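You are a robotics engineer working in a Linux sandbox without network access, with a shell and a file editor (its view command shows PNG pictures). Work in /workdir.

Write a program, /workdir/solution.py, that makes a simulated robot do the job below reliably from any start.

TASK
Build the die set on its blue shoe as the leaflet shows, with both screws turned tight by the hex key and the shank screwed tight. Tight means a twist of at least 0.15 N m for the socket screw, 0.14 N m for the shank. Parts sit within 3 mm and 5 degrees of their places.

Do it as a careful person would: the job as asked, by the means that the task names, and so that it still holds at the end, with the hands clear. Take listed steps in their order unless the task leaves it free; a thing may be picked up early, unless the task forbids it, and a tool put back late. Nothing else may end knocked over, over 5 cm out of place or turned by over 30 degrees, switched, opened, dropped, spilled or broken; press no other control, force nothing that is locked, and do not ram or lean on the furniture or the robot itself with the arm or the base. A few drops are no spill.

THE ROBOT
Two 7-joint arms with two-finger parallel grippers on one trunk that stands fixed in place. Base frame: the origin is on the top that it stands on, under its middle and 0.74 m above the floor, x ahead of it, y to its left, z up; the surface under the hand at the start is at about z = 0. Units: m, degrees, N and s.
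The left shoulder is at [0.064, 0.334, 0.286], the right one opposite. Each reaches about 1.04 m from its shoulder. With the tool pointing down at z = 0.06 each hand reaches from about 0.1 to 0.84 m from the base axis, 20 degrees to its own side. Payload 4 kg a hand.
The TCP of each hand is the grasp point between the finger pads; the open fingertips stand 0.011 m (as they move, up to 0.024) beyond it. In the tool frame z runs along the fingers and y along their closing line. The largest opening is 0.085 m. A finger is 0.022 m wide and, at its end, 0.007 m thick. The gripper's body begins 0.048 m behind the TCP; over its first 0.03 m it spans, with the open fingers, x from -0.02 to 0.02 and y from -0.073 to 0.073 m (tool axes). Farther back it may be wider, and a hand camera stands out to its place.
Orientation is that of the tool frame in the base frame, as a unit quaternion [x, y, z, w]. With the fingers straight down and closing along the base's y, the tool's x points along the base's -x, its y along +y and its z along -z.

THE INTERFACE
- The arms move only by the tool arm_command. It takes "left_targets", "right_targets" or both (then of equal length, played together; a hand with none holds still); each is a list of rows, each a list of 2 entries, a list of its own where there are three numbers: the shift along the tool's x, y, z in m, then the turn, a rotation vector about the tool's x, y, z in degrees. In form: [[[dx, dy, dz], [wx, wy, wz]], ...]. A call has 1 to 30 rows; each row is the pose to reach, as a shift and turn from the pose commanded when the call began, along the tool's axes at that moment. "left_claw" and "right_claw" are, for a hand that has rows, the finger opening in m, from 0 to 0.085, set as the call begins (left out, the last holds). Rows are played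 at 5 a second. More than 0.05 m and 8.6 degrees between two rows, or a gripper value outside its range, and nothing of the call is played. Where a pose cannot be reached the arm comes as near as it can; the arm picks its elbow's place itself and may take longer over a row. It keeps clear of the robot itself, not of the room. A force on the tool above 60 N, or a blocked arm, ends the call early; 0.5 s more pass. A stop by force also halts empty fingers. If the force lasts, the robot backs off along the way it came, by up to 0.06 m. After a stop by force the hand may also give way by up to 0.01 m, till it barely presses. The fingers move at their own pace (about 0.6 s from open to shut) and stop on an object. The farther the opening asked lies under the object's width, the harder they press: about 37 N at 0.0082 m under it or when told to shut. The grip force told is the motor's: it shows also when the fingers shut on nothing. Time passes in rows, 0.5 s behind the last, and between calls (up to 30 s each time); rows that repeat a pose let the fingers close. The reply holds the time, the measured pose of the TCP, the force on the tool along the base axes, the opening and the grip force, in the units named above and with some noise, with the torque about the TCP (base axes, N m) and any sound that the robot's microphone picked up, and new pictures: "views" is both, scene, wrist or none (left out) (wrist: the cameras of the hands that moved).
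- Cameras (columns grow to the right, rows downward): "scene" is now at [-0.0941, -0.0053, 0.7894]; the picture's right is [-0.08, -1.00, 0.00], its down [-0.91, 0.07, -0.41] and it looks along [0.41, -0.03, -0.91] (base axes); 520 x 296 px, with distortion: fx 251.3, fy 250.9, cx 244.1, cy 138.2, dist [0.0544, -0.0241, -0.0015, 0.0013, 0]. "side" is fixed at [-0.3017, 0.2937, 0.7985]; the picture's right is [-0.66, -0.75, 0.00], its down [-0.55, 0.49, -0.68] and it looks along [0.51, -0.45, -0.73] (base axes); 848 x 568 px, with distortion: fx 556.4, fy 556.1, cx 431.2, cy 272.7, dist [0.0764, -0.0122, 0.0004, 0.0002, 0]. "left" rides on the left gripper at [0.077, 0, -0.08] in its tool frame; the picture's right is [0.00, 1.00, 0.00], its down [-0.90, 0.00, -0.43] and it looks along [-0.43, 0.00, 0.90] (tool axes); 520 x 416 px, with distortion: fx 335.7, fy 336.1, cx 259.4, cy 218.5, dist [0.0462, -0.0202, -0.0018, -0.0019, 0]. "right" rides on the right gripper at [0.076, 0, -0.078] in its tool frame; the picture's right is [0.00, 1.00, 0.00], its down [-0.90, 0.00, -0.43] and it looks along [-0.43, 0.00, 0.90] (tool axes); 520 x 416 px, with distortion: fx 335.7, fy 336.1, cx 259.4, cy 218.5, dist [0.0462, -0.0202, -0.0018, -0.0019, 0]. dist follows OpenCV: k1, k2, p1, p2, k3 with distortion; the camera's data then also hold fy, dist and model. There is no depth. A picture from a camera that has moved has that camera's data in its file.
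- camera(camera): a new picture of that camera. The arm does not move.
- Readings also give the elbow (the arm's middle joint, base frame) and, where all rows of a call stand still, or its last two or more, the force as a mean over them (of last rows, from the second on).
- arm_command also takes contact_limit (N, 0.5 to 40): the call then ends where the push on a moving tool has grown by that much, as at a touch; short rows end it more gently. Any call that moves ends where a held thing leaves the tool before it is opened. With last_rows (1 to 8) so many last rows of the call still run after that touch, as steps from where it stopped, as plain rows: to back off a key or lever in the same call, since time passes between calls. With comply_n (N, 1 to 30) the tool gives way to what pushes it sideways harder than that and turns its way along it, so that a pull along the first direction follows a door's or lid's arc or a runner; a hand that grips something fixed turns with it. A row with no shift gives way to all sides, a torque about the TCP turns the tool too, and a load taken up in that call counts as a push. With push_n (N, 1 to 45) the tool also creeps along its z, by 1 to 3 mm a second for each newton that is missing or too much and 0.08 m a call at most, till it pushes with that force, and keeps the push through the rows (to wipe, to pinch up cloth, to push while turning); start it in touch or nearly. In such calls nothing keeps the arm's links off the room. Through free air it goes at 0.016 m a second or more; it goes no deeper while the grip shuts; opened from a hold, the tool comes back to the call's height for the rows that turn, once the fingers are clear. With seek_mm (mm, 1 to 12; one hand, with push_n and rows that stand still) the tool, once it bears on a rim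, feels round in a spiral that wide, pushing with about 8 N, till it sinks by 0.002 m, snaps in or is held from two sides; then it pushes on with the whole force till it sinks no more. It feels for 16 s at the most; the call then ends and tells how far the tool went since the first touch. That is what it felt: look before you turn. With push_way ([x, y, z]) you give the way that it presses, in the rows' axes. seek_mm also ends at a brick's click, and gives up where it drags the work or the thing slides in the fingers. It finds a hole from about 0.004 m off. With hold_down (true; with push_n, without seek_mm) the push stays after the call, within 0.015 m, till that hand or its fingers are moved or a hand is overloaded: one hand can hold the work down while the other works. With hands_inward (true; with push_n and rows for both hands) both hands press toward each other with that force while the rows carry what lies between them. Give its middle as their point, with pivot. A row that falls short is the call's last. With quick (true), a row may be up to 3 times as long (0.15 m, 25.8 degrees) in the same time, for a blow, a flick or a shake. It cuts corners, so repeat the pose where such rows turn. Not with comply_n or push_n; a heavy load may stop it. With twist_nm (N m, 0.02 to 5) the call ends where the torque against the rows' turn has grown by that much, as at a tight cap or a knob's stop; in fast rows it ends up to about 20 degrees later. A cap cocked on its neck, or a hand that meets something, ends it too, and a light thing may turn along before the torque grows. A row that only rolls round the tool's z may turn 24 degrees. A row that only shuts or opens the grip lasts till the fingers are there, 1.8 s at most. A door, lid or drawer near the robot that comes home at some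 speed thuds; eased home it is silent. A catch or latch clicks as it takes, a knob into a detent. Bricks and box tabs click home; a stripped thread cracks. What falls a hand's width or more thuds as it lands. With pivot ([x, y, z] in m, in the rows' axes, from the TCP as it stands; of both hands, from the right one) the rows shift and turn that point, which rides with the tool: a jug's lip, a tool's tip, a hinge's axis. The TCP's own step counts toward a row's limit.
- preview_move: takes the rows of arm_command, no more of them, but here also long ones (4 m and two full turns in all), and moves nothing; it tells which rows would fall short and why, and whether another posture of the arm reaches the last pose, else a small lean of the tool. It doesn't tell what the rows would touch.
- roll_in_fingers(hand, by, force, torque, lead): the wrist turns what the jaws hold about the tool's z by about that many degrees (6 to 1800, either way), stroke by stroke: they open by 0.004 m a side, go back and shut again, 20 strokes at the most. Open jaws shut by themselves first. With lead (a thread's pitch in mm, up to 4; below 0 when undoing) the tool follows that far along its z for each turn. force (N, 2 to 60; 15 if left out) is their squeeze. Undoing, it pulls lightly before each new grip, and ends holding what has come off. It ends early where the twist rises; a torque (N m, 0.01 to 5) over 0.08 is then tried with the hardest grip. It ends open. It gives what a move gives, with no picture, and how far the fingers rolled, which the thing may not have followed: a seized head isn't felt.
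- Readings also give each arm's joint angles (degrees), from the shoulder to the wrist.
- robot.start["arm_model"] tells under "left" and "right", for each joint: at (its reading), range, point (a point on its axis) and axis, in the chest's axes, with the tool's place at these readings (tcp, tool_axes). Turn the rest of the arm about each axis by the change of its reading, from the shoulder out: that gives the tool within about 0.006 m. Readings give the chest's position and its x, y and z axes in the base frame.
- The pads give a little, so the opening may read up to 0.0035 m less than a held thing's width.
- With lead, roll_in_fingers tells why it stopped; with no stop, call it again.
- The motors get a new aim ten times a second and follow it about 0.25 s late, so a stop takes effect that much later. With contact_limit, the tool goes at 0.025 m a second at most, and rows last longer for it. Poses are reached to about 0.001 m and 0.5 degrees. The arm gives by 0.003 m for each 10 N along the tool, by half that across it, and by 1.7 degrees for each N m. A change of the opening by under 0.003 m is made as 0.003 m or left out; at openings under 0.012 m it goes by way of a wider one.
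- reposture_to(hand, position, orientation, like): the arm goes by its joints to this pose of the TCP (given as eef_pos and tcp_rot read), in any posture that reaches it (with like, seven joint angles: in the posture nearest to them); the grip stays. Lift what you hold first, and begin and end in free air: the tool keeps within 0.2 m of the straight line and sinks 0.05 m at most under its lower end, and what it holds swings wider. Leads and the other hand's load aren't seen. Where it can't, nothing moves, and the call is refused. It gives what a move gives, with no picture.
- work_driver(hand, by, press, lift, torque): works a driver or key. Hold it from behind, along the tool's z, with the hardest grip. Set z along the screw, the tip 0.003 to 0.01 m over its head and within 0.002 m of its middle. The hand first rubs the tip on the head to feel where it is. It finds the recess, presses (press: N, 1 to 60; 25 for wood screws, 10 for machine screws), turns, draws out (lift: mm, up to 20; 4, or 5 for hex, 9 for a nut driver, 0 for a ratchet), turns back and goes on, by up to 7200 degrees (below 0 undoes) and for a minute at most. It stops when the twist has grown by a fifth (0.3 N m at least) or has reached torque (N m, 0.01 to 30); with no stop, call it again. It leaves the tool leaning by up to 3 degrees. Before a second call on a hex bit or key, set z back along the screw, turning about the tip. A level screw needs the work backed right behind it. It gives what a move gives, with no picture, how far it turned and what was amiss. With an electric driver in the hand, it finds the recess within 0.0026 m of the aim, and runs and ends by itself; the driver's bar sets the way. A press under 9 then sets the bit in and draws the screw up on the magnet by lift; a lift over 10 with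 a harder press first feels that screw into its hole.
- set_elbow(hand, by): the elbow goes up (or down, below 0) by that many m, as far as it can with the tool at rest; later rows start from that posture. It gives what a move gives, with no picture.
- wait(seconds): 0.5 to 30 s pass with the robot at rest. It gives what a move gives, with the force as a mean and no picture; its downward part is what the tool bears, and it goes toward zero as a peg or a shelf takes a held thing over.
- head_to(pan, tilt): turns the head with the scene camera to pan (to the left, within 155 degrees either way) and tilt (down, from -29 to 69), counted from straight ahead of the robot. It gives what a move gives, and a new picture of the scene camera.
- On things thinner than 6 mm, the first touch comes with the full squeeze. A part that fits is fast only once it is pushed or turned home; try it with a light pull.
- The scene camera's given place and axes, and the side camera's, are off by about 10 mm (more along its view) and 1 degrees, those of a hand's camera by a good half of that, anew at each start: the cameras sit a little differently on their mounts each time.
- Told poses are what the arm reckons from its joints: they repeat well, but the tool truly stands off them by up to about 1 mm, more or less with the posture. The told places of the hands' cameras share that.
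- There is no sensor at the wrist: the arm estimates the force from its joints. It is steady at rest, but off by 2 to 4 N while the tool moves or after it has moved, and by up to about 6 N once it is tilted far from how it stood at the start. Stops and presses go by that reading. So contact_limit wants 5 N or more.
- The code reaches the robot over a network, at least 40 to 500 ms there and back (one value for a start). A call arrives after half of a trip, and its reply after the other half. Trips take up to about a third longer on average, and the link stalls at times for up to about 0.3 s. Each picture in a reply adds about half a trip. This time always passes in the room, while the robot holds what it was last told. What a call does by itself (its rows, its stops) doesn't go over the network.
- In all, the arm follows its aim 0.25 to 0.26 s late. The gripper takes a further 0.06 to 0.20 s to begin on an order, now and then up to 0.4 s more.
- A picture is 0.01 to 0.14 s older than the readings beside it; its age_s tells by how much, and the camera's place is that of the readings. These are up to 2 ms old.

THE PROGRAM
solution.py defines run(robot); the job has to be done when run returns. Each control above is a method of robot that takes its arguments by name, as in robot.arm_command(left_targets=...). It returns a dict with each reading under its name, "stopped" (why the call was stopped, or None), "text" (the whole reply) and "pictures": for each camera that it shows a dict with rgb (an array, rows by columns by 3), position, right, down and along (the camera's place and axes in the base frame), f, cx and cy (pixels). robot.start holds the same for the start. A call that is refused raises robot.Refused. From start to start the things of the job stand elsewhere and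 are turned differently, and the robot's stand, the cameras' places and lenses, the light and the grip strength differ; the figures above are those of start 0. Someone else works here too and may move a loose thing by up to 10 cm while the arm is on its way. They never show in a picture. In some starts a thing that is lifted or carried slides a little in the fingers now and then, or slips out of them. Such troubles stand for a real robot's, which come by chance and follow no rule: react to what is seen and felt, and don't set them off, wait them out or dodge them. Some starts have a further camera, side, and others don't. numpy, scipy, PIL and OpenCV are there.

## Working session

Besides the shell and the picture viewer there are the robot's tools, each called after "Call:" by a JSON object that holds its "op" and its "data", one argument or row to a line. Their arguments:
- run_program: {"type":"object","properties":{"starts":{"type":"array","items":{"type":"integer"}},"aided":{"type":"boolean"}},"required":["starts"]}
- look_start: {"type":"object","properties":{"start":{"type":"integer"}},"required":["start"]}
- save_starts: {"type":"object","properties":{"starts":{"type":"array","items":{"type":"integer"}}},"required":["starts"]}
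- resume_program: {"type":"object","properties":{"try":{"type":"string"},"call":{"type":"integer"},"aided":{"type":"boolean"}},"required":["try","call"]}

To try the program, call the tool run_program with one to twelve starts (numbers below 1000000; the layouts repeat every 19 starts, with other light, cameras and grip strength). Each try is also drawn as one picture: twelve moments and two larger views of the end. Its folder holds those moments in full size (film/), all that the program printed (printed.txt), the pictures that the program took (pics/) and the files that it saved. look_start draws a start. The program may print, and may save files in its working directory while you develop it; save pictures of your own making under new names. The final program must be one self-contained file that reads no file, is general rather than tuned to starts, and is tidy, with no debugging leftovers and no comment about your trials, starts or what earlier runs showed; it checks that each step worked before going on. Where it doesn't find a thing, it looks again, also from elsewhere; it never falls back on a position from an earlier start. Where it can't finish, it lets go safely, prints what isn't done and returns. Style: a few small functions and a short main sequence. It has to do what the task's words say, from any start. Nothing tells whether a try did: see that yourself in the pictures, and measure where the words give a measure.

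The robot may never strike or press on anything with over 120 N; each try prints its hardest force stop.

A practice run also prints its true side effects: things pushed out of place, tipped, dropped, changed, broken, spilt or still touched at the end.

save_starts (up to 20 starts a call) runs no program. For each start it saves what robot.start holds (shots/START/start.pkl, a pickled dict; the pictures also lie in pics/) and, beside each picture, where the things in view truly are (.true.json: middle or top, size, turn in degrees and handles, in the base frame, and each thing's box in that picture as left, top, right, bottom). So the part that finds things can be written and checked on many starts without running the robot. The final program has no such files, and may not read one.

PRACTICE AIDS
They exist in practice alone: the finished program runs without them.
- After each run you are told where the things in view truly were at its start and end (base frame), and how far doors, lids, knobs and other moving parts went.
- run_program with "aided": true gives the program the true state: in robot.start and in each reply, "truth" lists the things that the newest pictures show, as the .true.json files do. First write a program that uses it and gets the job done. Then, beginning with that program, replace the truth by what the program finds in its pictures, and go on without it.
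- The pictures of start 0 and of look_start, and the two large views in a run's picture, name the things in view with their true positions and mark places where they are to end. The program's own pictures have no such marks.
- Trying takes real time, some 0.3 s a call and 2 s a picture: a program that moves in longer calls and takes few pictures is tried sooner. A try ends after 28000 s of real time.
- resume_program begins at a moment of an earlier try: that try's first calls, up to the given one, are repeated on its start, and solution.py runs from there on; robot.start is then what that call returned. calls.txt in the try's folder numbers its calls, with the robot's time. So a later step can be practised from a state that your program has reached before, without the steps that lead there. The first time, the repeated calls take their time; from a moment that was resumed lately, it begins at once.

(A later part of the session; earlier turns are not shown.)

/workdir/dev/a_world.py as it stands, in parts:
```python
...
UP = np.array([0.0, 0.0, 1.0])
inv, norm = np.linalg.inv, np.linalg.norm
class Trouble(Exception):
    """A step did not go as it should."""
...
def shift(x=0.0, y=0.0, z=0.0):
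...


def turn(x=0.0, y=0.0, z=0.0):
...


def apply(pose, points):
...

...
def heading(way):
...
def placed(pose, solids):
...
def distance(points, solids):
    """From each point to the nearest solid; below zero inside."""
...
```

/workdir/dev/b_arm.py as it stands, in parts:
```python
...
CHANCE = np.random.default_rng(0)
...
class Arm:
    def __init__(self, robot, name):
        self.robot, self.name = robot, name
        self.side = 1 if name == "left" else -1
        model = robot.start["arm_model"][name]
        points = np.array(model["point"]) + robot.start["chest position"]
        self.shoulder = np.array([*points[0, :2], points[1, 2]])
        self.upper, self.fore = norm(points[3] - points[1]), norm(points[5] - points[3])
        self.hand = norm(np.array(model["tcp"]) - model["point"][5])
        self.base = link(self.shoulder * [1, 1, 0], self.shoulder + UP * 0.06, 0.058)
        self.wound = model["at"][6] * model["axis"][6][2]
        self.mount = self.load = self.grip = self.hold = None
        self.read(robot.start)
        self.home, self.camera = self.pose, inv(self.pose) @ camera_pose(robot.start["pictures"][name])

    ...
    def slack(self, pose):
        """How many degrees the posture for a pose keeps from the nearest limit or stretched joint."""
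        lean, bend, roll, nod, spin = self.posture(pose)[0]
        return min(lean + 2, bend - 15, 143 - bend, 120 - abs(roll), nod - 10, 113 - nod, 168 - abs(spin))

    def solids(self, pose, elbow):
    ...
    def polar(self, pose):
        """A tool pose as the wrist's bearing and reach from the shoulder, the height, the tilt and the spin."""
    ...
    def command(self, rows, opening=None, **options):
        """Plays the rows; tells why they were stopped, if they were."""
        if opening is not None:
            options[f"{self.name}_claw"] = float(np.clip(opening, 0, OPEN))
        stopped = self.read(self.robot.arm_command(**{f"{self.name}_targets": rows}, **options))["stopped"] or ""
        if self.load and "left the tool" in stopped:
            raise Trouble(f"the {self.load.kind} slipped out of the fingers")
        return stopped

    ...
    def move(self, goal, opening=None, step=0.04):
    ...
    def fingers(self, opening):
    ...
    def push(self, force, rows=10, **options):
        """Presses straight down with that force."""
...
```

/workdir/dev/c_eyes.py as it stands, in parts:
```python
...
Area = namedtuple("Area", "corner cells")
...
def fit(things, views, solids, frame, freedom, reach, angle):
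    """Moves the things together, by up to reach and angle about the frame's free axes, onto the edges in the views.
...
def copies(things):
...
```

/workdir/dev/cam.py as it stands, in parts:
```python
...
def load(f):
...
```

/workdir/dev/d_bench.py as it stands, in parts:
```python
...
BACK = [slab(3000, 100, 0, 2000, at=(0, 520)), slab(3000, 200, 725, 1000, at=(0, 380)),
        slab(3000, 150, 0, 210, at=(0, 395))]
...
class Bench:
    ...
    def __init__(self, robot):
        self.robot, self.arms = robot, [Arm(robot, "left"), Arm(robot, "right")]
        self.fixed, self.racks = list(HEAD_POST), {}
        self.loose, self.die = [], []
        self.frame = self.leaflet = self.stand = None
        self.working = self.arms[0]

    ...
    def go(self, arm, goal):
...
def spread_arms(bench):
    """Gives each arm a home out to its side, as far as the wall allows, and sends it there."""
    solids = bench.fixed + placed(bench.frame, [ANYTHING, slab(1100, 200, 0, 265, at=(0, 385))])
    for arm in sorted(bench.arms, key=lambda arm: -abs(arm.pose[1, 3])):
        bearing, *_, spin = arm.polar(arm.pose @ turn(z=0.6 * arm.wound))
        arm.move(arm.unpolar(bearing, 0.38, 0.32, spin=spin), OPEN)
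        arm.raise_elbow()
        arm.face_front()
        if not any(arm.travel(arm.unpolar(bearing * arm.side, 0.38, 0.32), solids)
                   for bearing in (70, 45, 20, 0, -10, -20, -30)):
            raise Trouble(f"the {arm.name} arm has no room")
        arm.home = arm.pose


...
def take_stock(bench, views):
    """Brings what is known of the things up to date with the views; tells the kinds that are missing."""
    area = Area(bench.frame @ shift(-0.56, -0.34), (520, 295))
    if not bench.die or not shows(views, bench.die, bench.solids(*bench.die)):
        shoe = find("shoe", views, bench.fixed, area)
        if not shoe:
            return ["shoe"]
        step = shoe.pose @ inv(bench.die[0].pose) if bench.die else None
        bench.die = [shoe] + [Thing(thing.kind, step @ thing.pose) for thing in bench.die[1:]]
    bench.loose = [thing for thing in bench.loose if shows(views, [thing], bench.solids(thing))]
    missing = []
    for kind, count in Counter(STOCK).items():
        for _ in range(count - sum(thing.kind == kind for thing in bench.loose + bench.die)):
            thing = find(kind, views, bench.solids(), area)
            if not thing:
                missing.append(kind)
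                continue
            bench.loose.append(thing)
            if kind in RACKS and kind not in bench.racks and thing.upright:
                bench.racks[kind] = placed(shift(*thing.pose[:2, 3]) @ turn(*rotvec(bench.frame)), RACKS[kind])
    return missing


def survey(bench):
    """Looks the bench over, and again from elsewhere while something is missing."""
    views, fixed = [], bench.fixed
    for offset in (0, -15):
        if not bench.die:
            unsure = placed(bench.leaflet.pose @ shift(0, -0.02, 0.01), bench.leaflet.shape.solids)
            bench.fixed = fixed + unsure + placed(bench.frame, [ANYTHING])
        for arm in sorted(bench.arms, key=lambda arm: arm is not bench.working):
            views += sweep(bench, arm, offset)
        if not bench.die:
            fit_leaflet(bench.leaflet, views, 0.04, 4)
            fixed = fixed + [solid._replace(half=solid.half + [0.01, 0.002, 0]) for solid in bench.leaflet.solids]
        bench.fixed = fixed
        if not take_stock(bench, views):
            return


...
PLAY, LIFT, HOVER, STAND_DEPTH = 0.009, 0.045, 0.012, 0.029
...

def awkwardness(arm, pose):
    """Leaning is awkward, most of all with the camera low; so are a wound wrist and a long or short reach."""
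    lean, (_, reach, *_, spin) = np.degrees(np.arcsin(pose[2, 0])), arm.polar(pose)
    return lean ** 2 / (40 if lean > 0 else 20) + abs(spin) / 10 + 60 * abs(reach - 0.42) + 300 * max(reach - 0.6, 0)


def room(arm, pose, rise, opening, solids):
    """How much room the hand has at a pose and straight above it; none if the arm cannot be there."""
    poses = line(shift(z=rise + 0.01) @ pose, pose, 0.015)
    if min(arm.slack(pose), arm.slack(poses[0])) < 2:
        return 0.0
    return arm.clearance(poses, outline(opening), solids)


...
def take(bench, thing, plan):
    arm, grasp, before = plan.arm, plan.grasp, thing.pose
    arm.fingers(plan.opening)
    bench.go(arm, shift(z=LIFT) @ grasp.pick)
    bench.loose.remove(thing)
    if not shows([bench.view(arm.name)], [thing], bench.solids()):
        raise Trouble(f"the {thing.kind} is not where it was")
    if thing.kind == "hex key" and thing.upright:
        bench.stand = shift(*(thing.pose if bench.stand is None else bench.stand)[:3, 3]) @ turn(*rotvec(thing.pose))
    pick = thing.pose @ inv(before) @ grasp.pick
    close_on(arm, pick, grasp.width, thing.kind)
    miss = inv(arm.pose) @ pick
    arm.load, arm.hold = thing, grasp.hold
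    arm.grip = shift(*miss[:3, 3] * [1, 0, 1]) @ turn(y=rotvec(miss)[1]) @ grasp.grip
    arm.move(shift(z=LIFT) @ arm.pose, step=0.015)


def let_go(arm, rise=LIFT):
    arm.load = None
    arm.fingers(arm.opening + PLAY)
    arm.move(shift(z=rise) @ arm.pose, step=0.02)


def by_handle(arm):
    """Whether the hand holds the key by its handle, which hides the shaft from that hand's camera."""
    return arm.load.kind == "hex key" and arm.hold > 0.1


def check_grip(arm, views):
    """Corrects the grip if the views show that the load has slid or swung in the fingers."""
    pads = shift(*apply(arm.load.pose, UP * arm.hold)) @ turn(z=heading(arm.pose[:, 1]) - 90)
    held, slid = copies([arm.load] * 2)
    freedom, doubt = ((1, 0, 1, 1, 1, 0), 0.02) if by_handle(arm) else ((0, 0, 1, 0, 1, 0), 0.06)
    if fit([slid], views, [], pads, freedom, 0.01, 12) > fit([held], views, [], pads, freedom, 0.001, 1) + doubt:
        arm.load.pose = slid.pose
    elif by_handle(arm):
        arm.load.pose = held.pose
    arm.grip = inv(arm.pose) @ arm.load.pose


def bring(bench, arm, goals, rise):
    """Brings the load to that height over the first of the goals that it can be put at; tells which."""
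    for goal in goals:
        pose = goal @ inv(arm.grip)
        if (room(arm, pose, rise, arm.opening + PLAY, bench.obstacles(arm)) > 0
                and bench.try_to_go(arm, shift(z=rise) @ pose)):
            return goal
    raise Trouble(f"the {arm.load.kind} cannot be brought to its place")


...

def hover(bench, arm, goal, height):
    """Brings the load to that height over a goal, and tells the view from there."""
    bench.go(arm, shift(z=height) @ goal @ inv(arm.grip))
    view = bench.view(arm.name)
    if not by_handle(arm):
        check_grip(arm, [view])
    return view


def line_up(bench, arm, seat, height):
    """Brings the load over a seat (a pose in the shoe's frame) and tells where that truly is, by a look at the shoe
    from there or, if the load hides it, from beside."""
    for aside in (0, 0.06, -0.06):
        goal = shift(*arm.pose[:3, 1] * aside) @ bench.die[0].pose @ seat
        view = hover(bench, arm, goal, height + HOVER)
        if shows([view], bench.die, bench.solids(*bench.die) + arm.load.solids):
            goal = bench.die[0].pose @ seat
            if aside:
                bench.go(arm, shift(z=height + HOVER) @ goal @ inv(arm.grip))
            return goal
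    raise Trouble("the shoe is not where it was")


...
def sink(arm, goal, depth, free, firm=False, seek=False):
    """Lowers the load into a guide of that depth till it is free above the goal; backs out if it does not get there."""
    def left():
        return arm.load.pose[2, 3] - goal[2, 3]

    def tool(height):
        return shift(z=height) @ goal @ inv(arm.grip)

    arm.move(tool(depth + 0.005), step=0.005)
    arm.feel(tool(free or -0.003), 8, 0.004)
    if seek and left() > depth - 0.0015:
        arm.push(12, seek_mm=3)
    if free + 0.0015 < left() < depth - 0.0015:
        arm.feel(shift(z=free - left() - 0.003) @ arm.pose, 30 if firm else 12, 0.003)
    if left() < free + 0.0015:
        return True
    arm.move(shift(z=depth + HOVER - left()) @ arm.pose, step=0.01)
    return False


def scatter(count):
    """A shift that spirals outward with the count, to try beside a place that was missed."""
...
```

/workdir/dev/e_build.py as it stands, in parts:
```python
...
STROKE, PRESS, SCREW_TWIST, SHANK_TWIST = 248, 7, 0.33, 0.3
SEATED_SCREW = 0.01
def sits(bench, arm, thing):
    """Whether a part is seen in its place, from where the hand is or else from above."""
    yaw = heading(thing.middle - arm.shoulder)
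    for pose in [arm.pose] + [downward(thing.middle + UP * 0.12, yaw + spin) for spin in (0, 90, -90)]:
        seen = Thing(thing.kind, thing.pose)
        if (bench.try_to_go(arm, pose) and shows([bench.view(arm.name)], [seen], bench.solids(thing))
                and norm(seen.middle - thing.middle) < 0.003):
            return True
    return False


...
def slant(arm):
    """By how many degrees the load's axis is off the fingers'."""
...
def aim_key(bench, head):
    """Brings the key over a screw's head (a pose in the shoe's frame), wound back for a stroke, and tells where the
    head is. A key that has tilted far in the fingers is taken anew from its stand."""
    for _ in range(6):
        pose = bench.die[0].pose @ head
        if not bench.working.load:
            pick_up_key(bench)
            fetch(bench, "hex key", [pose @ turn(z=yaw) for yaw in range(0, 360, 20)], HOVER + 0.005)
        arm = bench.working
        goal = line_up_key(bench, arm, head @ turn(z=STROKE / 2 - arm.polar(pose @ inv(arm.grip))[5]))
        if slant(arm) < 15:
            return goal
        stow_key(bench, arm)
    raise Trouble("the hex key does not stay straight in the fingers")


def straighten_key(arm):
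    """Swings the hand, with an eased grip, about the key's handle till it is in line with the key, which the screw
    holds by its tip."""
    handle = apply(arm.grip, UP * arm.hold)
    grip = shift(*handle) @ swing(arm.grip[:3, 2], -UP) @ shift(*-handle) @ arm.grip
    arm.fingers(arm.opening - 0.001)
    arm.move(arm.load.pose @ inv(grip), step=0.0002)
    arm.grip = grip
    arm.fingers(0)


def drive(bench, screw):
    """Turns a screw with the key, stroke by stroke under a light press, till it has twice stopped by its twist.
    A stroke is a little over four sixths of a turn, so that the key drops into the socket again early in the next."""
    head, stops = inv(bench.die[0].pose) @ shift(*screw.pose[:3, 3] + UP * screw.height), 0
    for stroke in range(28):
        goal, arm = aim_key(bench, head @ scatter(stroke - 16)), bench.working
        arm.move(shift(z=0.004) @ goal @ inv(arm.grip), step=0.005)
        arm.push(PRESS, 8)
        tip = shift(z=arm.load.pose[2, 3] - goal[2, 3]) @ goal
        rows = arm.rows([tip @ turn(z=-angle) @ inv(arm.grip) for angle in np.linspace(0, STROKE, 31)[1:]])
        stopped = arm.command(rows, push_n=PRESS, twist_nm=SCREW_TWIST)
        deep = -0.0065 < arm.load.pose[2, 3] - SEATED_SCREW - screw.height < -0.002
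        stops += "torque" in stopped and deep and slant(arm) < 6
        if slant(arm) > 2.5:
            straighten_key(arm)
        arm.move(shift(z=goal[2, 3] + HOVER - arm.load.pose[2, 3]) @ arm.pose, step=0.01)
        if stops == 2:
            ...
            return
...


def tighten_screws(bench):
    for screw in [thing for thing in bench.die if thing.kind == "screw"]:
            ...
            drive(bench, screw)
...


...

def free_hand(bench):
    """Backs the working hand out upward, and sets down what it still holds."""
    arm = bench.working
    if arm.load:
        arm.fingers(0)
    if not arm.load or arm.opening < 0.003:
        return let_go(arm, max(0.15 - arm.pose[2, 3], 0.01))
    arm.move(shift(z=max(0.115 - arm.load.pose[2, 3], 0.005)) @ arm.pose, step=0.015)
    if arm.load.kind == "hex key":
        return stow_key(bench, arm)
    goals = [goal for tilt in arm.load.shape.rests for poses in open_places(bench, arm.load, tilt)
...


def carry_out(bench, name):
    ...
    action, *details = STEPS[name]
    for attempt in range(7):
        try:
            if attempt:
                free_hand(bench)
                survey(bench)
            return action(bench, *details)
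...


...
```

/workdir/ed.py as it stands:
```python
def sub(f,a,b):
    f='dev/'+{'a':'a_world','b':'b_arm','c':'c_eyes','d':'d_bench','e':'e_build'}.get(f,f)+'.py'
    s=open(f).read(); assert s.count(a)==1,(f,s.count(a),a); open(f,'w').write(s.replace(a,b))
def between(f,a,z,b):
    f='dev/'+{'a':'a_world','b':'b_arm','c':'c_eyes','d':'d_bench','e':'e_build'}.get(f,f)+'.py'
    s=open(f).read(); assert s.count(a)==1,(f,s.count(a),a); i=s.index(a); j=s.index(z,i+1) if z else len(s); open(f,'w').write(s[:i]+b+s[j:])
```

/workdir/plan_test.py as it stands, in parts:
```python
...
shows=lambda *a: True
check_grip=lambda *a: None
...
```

View /workdir/v/a.png

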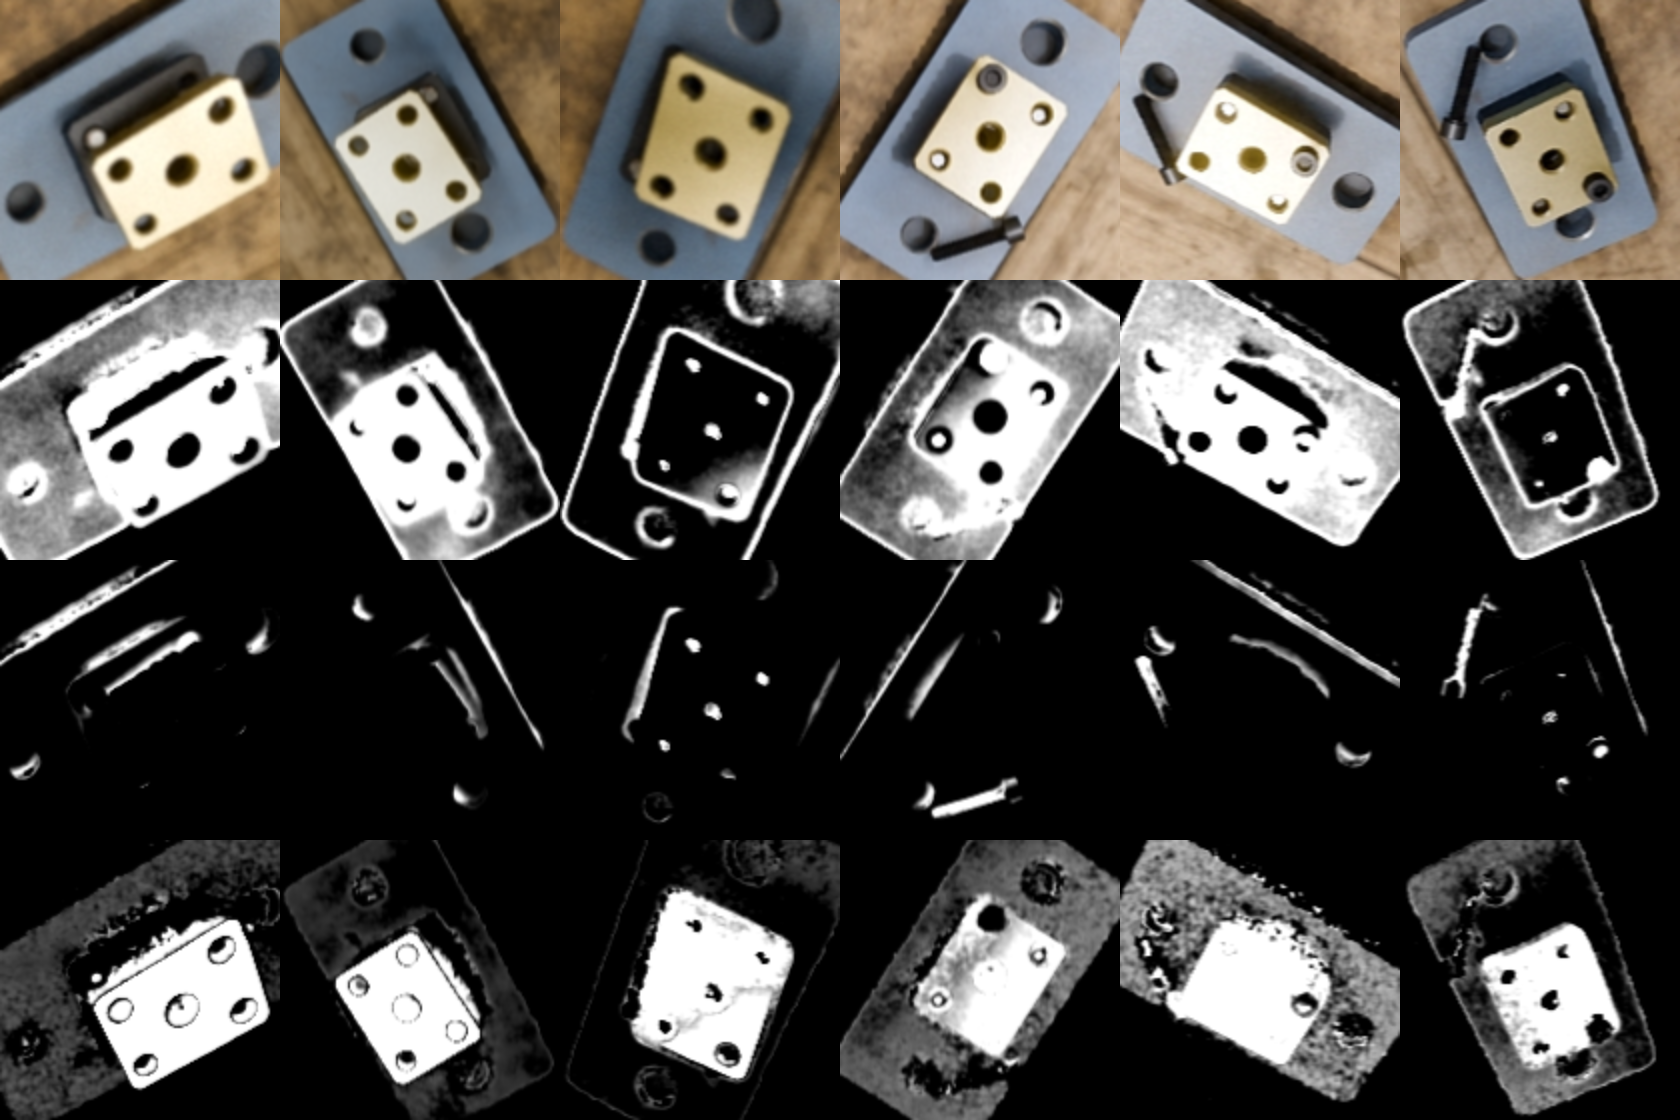

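```bash
cd /workdir; cat > p1.py <<'E'
from ed import *
# lost load, winding, variety
sub('b','''        if self.load and "left the tool" in stopped:''','''        if self.load and ("left the tool" in stopped or self.opening < 0.003):''')
sub('b','''        self.mount = self.load = self.grip = self.hold = None
''','''        self.mount = self.load = self.grip = self.hold = None
        self.winding, self.retries = 168, 0
''')
sub('b','113 - nod, 168 - abs(spin))','113 - nod, self.winding - abs(spin))')
sub('d','''    """Gives each arm a home out to its side, as far as the wall allows, and sends it there."""
''','''    """Gives each arm a home out to its side, as far as the wall allows, and sends it there. An arm near the wall
    is not to wind its wrist far, for it would then swing its elbow out."""
''')
sub('d','''        bearing, *_, spin = arm.polar(arm.pose @ turn(z=0.6 * arm.wound))
''','''        if distance(arm.shoulder, placed(bench.frame, BACK[:1])) < 0.5:
            arm.winding = 130
        bearing, *_, spin = arm.polar(arm.pose @ turn(z=0.6 * arm.wound))
''')
between('d','def awkwardness','def room','''def awkwardness(arm, pose):
    """Leaning is awkward, most of all with the camera low; so are a wound wrist and a long or short reach.
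    After a mishap chance has a say, so that another way is tried."""
    lean, (_, reach, *_, spin) = np.degrees(np.arcsin(pose[2, 0])), arm.polar(pose)
    return (lean ** 2 / (40 if lean > 0 else 20) + abs(spin) / 10 + 60 * abs(reach - 0.42) + 300 * max(reach - 0.6, 0)
            + 8 * max(arm.retries - 1, 0) * CHANCE.random())


''')
between('e','def free_hand','    arm.move(shift(z=max(0.115','''def free_hand(bench):
    """Backs the working hand out upward, and sets down what it still holds."""
    arm = bench.working
    load, arm.load = arm.load, None
    if load:
        arm.fingers(0)
    if not load or arm.opening < 0.003:
        return let_go(arm, max(0.15 - arm.pose[2, 3], 0.01))
    arm.load = load
''')
sub('e','''    for attempt in range(7):
        try:
''','''    for attempt in range(7):
        for arm in bench.arms:
            arm.retries = attempt
        try:
''')
# letting go of the key
between('d','def let_go','def by_handle','''def let_go(arm, rise=LIFT):
    """Opens the fingers and lifts them; from under the key's handle they first draw back."""
    back = 0.04 * (arm.load is not None and arm.load.kind == "hex key" and not by_handle(arm))
    arm.load = None
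    arm.fingers(arm.opening + PLAY)
    if back:
        arm.move(arm.pose @ shift(z=-back), step=0.02)
    arm.move(shift(z=rise) @ arm.pose, step=0.02)


''')
# grip check
between('d','def check_grip','def bring','''def check_grip(arm, views):
    """Corrects the grip if the views show that the load has slid or swung in the fingers."""
    pads = shift(*apply(arm.load.pose, UP * arm.hold)) @ turn(z=heading(arm.pose[:, 1]) - 90)
    held, slid = copies([arm.load] * 2)
    freedom, least = ((1, 0, 1, 1, 1, 0), 0.1) if by_handle(arm) else ((0, 0, 1, 0, 1, 0), 0.18)
    if fit([slid], views, [], pads, freedom, 0.01, 12) > max(fit([held], views, [], pads, freedom, 0.001, 1) + 0.02, least):
        arm.load.pose = slid.pose
    elif by_handle(arm):
        arm.load.pose = held.pose
    arm.grip = inv(arm.pose) @ arm.load.pose


''')
between('d','def hover','def line_up(','''def hover(bench, arm, goal, height):
    """Brings the load to that height over a goal, and tells the view from there. That shows how the load sits in
    the fingers, but for a screw, which it sees end on, and for the key's shaft under its handle."""
    bench.go(arm, shift(z=height) @ goal @ inv(arm.grip))
    view = bench.view(arm.name)
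    if arm.load.kind != "screw" and not by_handle(arm):
        check_grip(arm, [view])
    return view


''')
sub('d','''    if left() < free + 0.0015:
        return True''','''    if left() < free + 0.003:
        return True''')
sub('d','Area(bench.frame @ shift(-0.56, -0.34), (520, 295))','Area(bench.frame @ shift(-0.58, -0.34), (580, 295))')
# glimpse
sub('d','''        self.loose, self.die = [], []
''','''        self.loose, self.die, self.glimpses = [], [], []
''')
sub('d','''    views, fixed = [], bench.fixed
''','''    views, bench.glimpses, fixed = bench.glimpses, [], bench.fixed
''')
sub('d','''    if not shows([bench.view(arm.name)], [thing], bench.solids()):
        raise Trouble(f"the {thing.kind} is not where it was")
''','''    views = [bench.view(arm.name)]
    if not shows(views, [thing], bench.solids()):
        bench.glimpses = views
        raise Trouble(f"the {thing.kind} is not where it was")
''')
# sits
sub('e','norm(seen.middle - thing.middle) < 0.003)','norm(seen.middle - thing.middle) < (0.0016 if thing.kind == "screw" else 0.003))')
# key
sub('e','''    head is. A key that has tilted far in the fingers is taken anew from its stand."""''','''    head is. A key that has tilted or crept far in the fingers is taken anew from its stand."""''')
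sub('e','''        if slant(arm) < 15:
''','''        if slant(arm) < 15 and norm(apply(arm.grip, UP * arm.hold) - UP * 0.004) < 0.009:
''')
sub('e','''    arm.fingers(arm.opening - 0.001)
''','''    arm.move(shift(z=0.0015) @ arm.pose)
    arm.fingers(arm.opening - 0.001)
''')
between('e','def drive','def tighten_screws','''def turn_key(arm, goal, screw):
    """Sets the key on a screw's head and, if it has not missed that, makes one stroke under a light press.
    Tells whether the screw was felt to be tight."""
    def sunk():
        return SEATED_SCREW + screw.height - arm.load.pose[2, 3]

    arm.move(shift(z=0.004) @ goal @ inv(arm.grip), step=0.005)
    arm.push(PRESS, 14)
    if sunk() > 0.0065:
        return False
    tip = shift(z=arm.load.pose[2, 3] - goal[2, 3]) @ goal
    rows = arm.rows([tip @ turn(z=-angle) @ inv(arm.grip) for angle in np.linspace(0, STROKE, 31)[1:]])
    stopped = arm.command(rows, push_n=PRESS, twist_nm=SCREW_TWIST)
    tight = "torque" in stopped and 0.002 < sunk() < 0.0065 and slant(arm) < 6
    if slant(arm) > 4 and sunk() < 0.0065:
        straighten_key(arm)
    return tight


def drive(bench, screw):
    """Turns a screw with the key till it has twice stopped by its twist. A stroke is a little over four sixths
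    of a turn, so that the key drops into the socket again early in the next."""
    head, stops = inv(bench.die[0].pose) @ shift(*screw.pose[:3, 3] + UP * screw.height), 0
    for stroke in range(28):
        goal, arm = aim_key(bench, head @ scatter(stroke - 16)), bench.working
        stops += turn_key(arm, goal, screw)
        arm.move(shift(z=goal[2, 3] + HOVER - arm.load.pose[2, 3]) @ arm.pose, step=0.01)
        if stops == 2:
            screw.pose = shift(z=SEATED_SCREW - screw.pose[2, 3]) @ screw.pose
            return
    raise Trouble("a screw does not come tight")


''')
E
python3 p1.py; cat plan_test.py; cat dev/fake.py
```

```text
"""runs the whole program on a kinematic fake with true places, to check the planning"""
exec(open('dev/lab.py').read())
import fake, tools_truth, traceback
class F(fake.Fake):
    def arm_command(s,**k):
        b=s.bench
        for a in b.arms:
            if k.get(a.name+'_claw')==0 and s.want: k[a.name+'_claw']=s.want; s.want=None
        h='left' if 'left_targets' in k else 'right'
        if k.get(h+'_claw')==0 and len(b.die)==13: k[h+'_claw']=0.02
        if k.get('push_n')==PRESS and 'twist_nm' not in k: k[h+'_targets']=[[[0,0,0.016],[0,0,0]]]
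        r=super().arm_command(**k)
        if 'twist_nm' in k: r['stopped']='torque'
        return r
    def roll_in_fingers(s,**k): return dict(s.r,text='rose to the torque')
    def reposture_to(s,**k): return dict(s.r)
    def head_to(s,**k): return {'pictures':s.start['pictures']}
_take=take
def take(bench,thing,plan):
    bench.robot.want=plan.grasp.width; g=plan.grasp; OUT.append(f"{thing.kind[:7]} {plan.arm.name[0]}{np.degrees(np.arcsin(g.pick[2, 0])):.0f}>{np.degrees(np.arcsin((plan.goal @ inv(g.grip))[2, 0])):.0f}"+(f'b{g.bother}' if g.bother else '')+(lambda r:f' r{r*1000:.1f}' if r<0.007 else '')(room(plan.arm,g.pick,LIFT,plan.opening,bench.obstacles(plan.arm,thing)))); return _take(bench,thing,plan)
shows=lambda *a: True
check_grip=lambda *a: None
class FV:
    def carry(s,m): pass
_si=Bench.send_idle
def _send(s,g):
    _si(s,g); p=s.idle.pose; OUT.append('home' if len(g)==1 else f'POST {s.idle.name[0]} pitch {np.degrees(np.arcsin(p[2,0])):.0f} d {norm(p[:3,3]-apply(s.die[0].pose,UP*0.1)):.2f} slack {s.idle.slack(p):.0f}')
Bench.send_idle=_send
calibrate=lambda v: np.zeros(6)
refine0=refine
def find_leaflet(b):
    lf=[t for t in b.robot.start['truth'] if t['name']=='leaflet'][0]
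    b.leaflet=Thing('leaflet',shift(*lf['centre'][:2])@turn(z=lf['yaw'])@shift(0,-0.03))
    globals()["refine"]=globals()["fit_leaflet"]=lambda *a:0.3
    Bench.view=lambda s,c,p=None:FV()
def take_stock(b,views):
    OUT.append(f'{len(views)} views')
    if b.die: return []
    T=[Thing(k,p@turn(z=90*(abs(p[2,0])>0.5))) for k,p in pickle.load(open(f'shots/{n}/seen.pkl','rb'))] if n<12 else true_things(b.robot.start['truth']); b.die=[t for t in T if t.kind=='shoe']; b.loose=[t for t in T if t.kind not in('shoe','leaflet')]
    for t in b.loose:
        if t.kind in RACKS: b.racks[t.kind]=placed(shift(*t.pose[:2, 3]) @ turn(*rotvec(b.frame)), RACKS[t.kind])
    return []
_I=Bench.__init__; _V=Bench.view
def I(s,r): _I(s,r); r.bench=s
Bench.__init__=I
def T(s,t):
    if sum('TROUBLE' in o for o in OUT)>1: raise KeyError
    Exception.__init__(s,t); OUT.append('TROUBLE '+str(t)+' @'+'/'.join(f'{f.name}:{f.lineno}' for f in traceback.extract_stack()[-4:-1]))
Trouble.__init__=T
for n in map(int,sys.argv[1:]):
    OUT=[]; Bench.view=_V; refine=refine0
    r=F(n); r.want=None; t0=time.time()
    try: run(r)
    except KeyError: pass
    except Exception: traceback.print_exc()
    print(n,f'{time.time()-t0:.0f}s {r.n} rows',', '.join(OUT),flush=True)
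"""kinematic stand-in for the robot, to catch programming errors offline"""
import pickle, numpy as np, copy, sys
from scipy.spatial.transform import Rotation as Rot
sys.path.insert(0,'/workdir')
import tools_truth, os
class Fake:
    class Refused(Exception): pass
    def __init__(s, n):
        s.start=pickle.load(open(f'/workdir/shots/{n}/start.pkl','rb'))
        cwd=os.getcwd(); os.chdir('/workdir'); s.start['truth']=tools_truth.truth(n); os.chdir(cwd)
        s.r=copy.copy(s.start); s.r['stopped']=None; s.n=0; s.elbow=None
    def arm_command(s, **k):
        for h in ('left','right'):
            if f'{h}_targets' in k:
                rows=np.array(k[f'{h}_targets']); s.n+=len(rows)
                p=np.vstack([np.zeros((1,3)),rows[:,0]]); R=Rot.from_rotvec(np.vstack([np.zeros((1,3)),rows[:,1]]),degrees=True)
                assert np.linalg.norm(np.diff(p,axis=0),axis=1).max()<=0.05, np.linalg.norm(np.diff(p,axis=0),axis=1)
                assert np.degrees((R[:-1].inv()*R[1:]).magnitude()).max()<=8.6
                R0=Rot.from_quat(s.r[f'{h}_tcp_rot'])
                s.r[f'{h}_eef_pos']=np.array(s.r[f'{h}_eef_pos'])+R0.apply(rows[-1,0]); s.r[f'{h}_tcp_rot']=(R0*R[-1]).as_quat()
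                if f'{h}_claw' in k: s.r[f'{h}_grip_width']=k[f'{h}_claw']
                if s.elbow: s.r[f'{h}_elbow']=s.elbow(h,s.r)
        return dict(s.r)
    def set_elbow(s, **k): return dict(s.r)
    def preview_move(s, **k): return {'text':'ok'}
    def reposture_to(s, **k): return dict(s.r)
    def camera(s, camera): return {'pictures':s.start['pictures']}
```

```bash
cd /workdir; ls; wc -l dev/*.py; cat dev/a_world.py
```

```text
build.py
dev
ed.py
fix6.pkl
held17.pkl
held22.pkl
keylog.py
klog.py
mont.py
old17
old21
old22
p1.py
pa.txt
pb.txt
pics
plan_test.py
runs
sh_a.pkl
sh_b.pkl
shots
sits22.pkl
solution.py
start0
t1.py
t10.py
t11.py
t12.py
t13.py
t14.py
t15.py
t16.py
t17.py
t18.py
t19.py
t2.py
t20.py
t21.py
t22.py
t23.py
t24.py
t25.py
t26.py
t3.py
t30.py
t31.py
t32.py
t33.py
t34.py
t35.py
t36.py
t37.py
t38.py
t39.py
t4.py
t40.py
t41.py
t42.py
t43.py
t44.py
t45.py
t46.py
t47.py
t48.py
t49.py
t5.py
t50.py
t51.py
t52.py
t53.py
t54.py
t55.py
t56.py
t57.py
t58.py
t59.py
t6.py
t60.py
t61.py
t62.py
t63.py
t7.py
t8.py
t9.py
tools_truth.py
v
   183 dev/a_world.py
   238 dev/b_arm.py
    37 dev/base0.py
    67 dev/base1.py
   288 dev/c_eyes.py
    62 dev/cam.py
   512 dev/d_bench.py
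    27 dev/e1.py
    35 dev/e2.py
    46 dev/e3.py
    87 dev/e4.py
    38 dev/e5.py
    57 dev/e6.py
    22 dev/e7.py
   228 dev/e_build.py
    19 dev/extra.py
    28 dev/extra_head.py
    27 dev/fake.py
    73 dev/lab.py
    87 dev/wrap.py
  2161 total
"""Builds the die set on its shoe: die block, bush, stripper plate, screws, pillars, springs, top plate, punch, shank."""
from collections import Counter, namedtuple
from functools import cache
from itertools import combinations, islice, product

import cv2
import numpy as np
from scipy.ndimage import maximum_filter, maximum_filter1d, uniform_filter1d
from scipy.optimize import least_squares
from scipy.spatial.transform import Rotation

MM = 0.001
UP = np.array([0.0, 0.0, 1.0])
inv, norm = np.linalg.inv, np.linalg.norm


class Trouble(Exception):
    """A step did not go as it should."""


# ---------------------------------------------------------------- poses (4 x 4 matrices; m and degrees)

def shift(x=0.0, y=0.0, z=0.0):
    pose = np.eye(4)
    pose[:3, 3] = x, y, z
    return pose


def turn(x=0.0, y=0.0, z=0.0):
    pose = np.eye(4)
    pose[:3, :3] = cv2.Rodrigues(np.radians([x, y, z]))[0]
    return pose


def apply(pose, points):
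    return np.asarray(points) @ pose[:3, :3].T + pose[:3, 3]


def rotvec(pose):
    return Rotation.from_matrix(pose[:3, :3]).as_rotvec(degrees=True)


def heading(way):
    return np.degrees(np.arctan2(way[1], way[0]))


def wrap(angle):
    return (angle + 180) % 360 - 180


def swing(start, end):
    """The shortest turn that takes one direction into another."""
    axis = np.cross(start, end)
    if norm(axis) < 1e-9:
        return turn(x=0 if np.dot(start, end) > 0 else 180)
    return turn(*axis / norm(axis) * np.degrees(np.arctan2(norm(axis), np.dot(start, end))))


def downward(place, yaw, pitch=0.0):
    """A tool pose with the fingers down and the camera toward yaw."""
    return shift(*place) @ turn(z=yaw) @ turn(x=180) @ turn(y=pitch)


def camera_pose(picture):
    pose = shift(*picture["position"])
    pose[:3, :3] = Rotation.from_matrix(np.c_[picture["right"], picture["down"], picture["along"]]).as_matrix()
    return pose


def line(start, goal, step=0.04):
    """Poses along the straight line to the goal."""
    way, angle = goal[:3, 3] - start[:3, 3], rotvec(inv(start) @ goal)
    count = min(int(max(norm(way) / step, norm(angle) / 8)) + 1, 30)
    return [shift(*way * k / count) @ start @ turn(*angle * k / count) for k in range(1, count + 1)]


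# ---------------------------------------------------------------- the shapes of things (given in mm)

Solid = namedtuple("Solid", "frame half corner")


def slab(length, width, foot, top, corner=0.0, at=(0, 0), lean=np.eye(4)):
    """A prism with rounded corners."""
    frame = shift(at[0] * MM, at[1] * MM, (foot + top) / 2 * MM) @ lean
    return Solid(frame, np.array([length, width, top - foot]) / 2 * MM, corner * MM)


def rod(diameter, foot, top, **where):
    return slab(diameter, diameter, foot, top, diameter / 2, **where)


def link(start, end, radius):
    """A rod between two points (m)."""
    frame = shift(*(start + end) / 2) @ swing(UP, end - start)
    return Solid(frame, np.array([radius, radius, norm(end - start) / 2]), radius)


def placed(pose, solids):
    return [solid._replace(frame=pose @ solid.frame) for solid in solids]


def distance(points, solids):
    """From each point to the nearest solid; below zero inside."""
    nearest = np.full(points.shape[:-1], 1.0)
    for frame, half, corner in solids:
        q = np.abs((points - frame[:3, 3]) @ frame[:3, :3]) - half + [corner, corner, 0]
        side = np.hypot(*np.moveaxis(np.maximum(q[..., :2], 0), -1, 0)) + np.minimum(q[..., :2].max(-1), 0) - corner
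        gap = np.hypot(np.maximum(side, 0), np.maximum(q[..., 2], 0)) + np.minimum(np.maximum(side, q[..., 2]), 0)
        nearest = np.minimum(nearest, gap)
    return nearest


def skin(solid, spacing):
    """Points that cover a solid's surface."""
    axes = [np.linspace(-h, h, 2 * int(np.ceil(h / spacing)) + 1) for h in solid.half]
    points = np.stack(np.meshgrid(*axes), -1).reshape(-1, 3)
    points = points[(np.abs(points) > solid.half - 1e-9).any(1)]
    core = np.clip(points[:, :2], solid.corner - solid.half[:2], solid.half[:2] - solid.corner)
    out = points[:, :2] - core
    points[:, :2] = core + out * np.minimum(1, solid.corner / np.maximum(norm(out, axis=1, keepdims=True), 1e-9))
    return apply(solid.frame, points)


Kind = namedtuple("Kind", "solids bevel rings colour rests symmetry", defaults=((0, 90), 0))
DOWELS, TAPPED, BORES = [(-21, 14), (21, -14)], [(21, 14), (-21, -14)], {"thin pillar": -56, "thick pillar": 56}
CORNER_HOLES = DOWELS + TAPPED

# solids: the most striking one first; rings: x, y, z and diameter of the rims of holes; rests: the tilts in which
# the thing can lie; symmetry: the turn about its axis that leaves it alike (0 for round things)
KINDS = {
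    "shoe": Kind([slab(156, 84, 0, 20, 8)] + [rod(7, 20, 42, at=at) for at in DOWELS], 0.2,
                 [(-56, 0, 20, 19), (56, 0, 20, 23), (0, 0, 19, 12)] + [(*at, 19, 8.5) for at in TAPPED],
                 "blue", (0,), 360),
    "hex key": Kind([rod(16, 70, 146, lean=turn(y=90)), rod(8, 66, 150, lean=turn(y=90)), rod(6.7, 0, 100)], 0, [],
                    "red", (0, 87), 180),
    "spring": Kind([rod(30.4, 0, 50)], 0, [(0, 0, 50, 21)], "red"),
    "stripper plate": Kind([slab(60, 48, 0, 12, 4)], 0.2, [(0, 0, 11, 11.5)] + [(*at, 11, 8.5) for at in CORNER_HOLES],
                           "brass", (0,), 180),
    "top plate": Kind([slab(146, 40, 0, 12, 10), rod(25, 12, 19, at=(-56, 0)), rod(29, 12, 19, at=(56, 0)),
                       rod(26.5, 12, 20.5)], 0.2, [(-56, 0, 19, 16.5), (56, 0, 19, 20.5), (0, 0, 19.5, 10.5)],
                      "blue", (0,), 360),
    "die block": Kind([slab(60, 48, 0, 16, 4)], 0.2, [(0, 0, 15, 20.5)] + [(*at, 15, 8.3) for at in CORNER_HOLES],
                      "grey", (0,), 180),
    "thick pillar": Kind([rod(20, 0, 100)], 1.5, [], "grey"),
    "thin pillar": Kind([rod(16, 0, 100)], 1.6, [], "grey"),
    "shank": Kind([rod(35, 0, 24), rod(20, 24, 52)], 1.2, [], "grey", (0, 106, 91)),
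    "screw": Kind([rod(13, 38, 46), rod(8, 0, 38)], 0.5, [], "dark", (86, 180)),
    "punch": Kind([rod(16, 46, 56), rod(10, 0, 46)], 0.3, [], "grey", (0, 86, 180)),
    "bush": Kind([rod(20, 0, 16)], 0.8, [(0, 0, 16, 10.5)], "grey"),
    "leaflet": Kind([slab(420, 2, -16, 281, lean=turn(x=-26.8))], 0, [], "grey", (0,), 360),
}


class Thing:
    def __init__(self, kind, pose):
        self.kind, self.pose, self.shape = kind, pose, KINDS[kind]
        self.height = max(solid.frame[2, 3] + np.abs(solid.frame[2, :3]) @ solid.half for solid in self.shape.solids)

    @property
    def solids(self):
        return placed(self.pose, self.shape.solids)

    @property
    def middle(self):
        return apply(self.pose, UP * self.height / 2)

    @property
    def upright(self):
        return self.pose[2, 2] > 0.9

    @property
    def lying(self):
        return abs(self.pose[2, 2]) < 0.9


def resting(kind, place, yaw, tilt=0.0, level=0.0):
    """A thing with its middle over place, tilted from upright about its x axis and bearing on the given level."""
    thing = Thing(kind, turn(z=yaw) @ turn(x=tilt))
    lowest = min(skin(solid, 0.01)[:, 2].min() for solid in thing.solids)
    thing.pose = shift(*(np.asarray(place[:2]) - thing.middle[:2]), level - lowest) @ thing.pose
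    return thing
```

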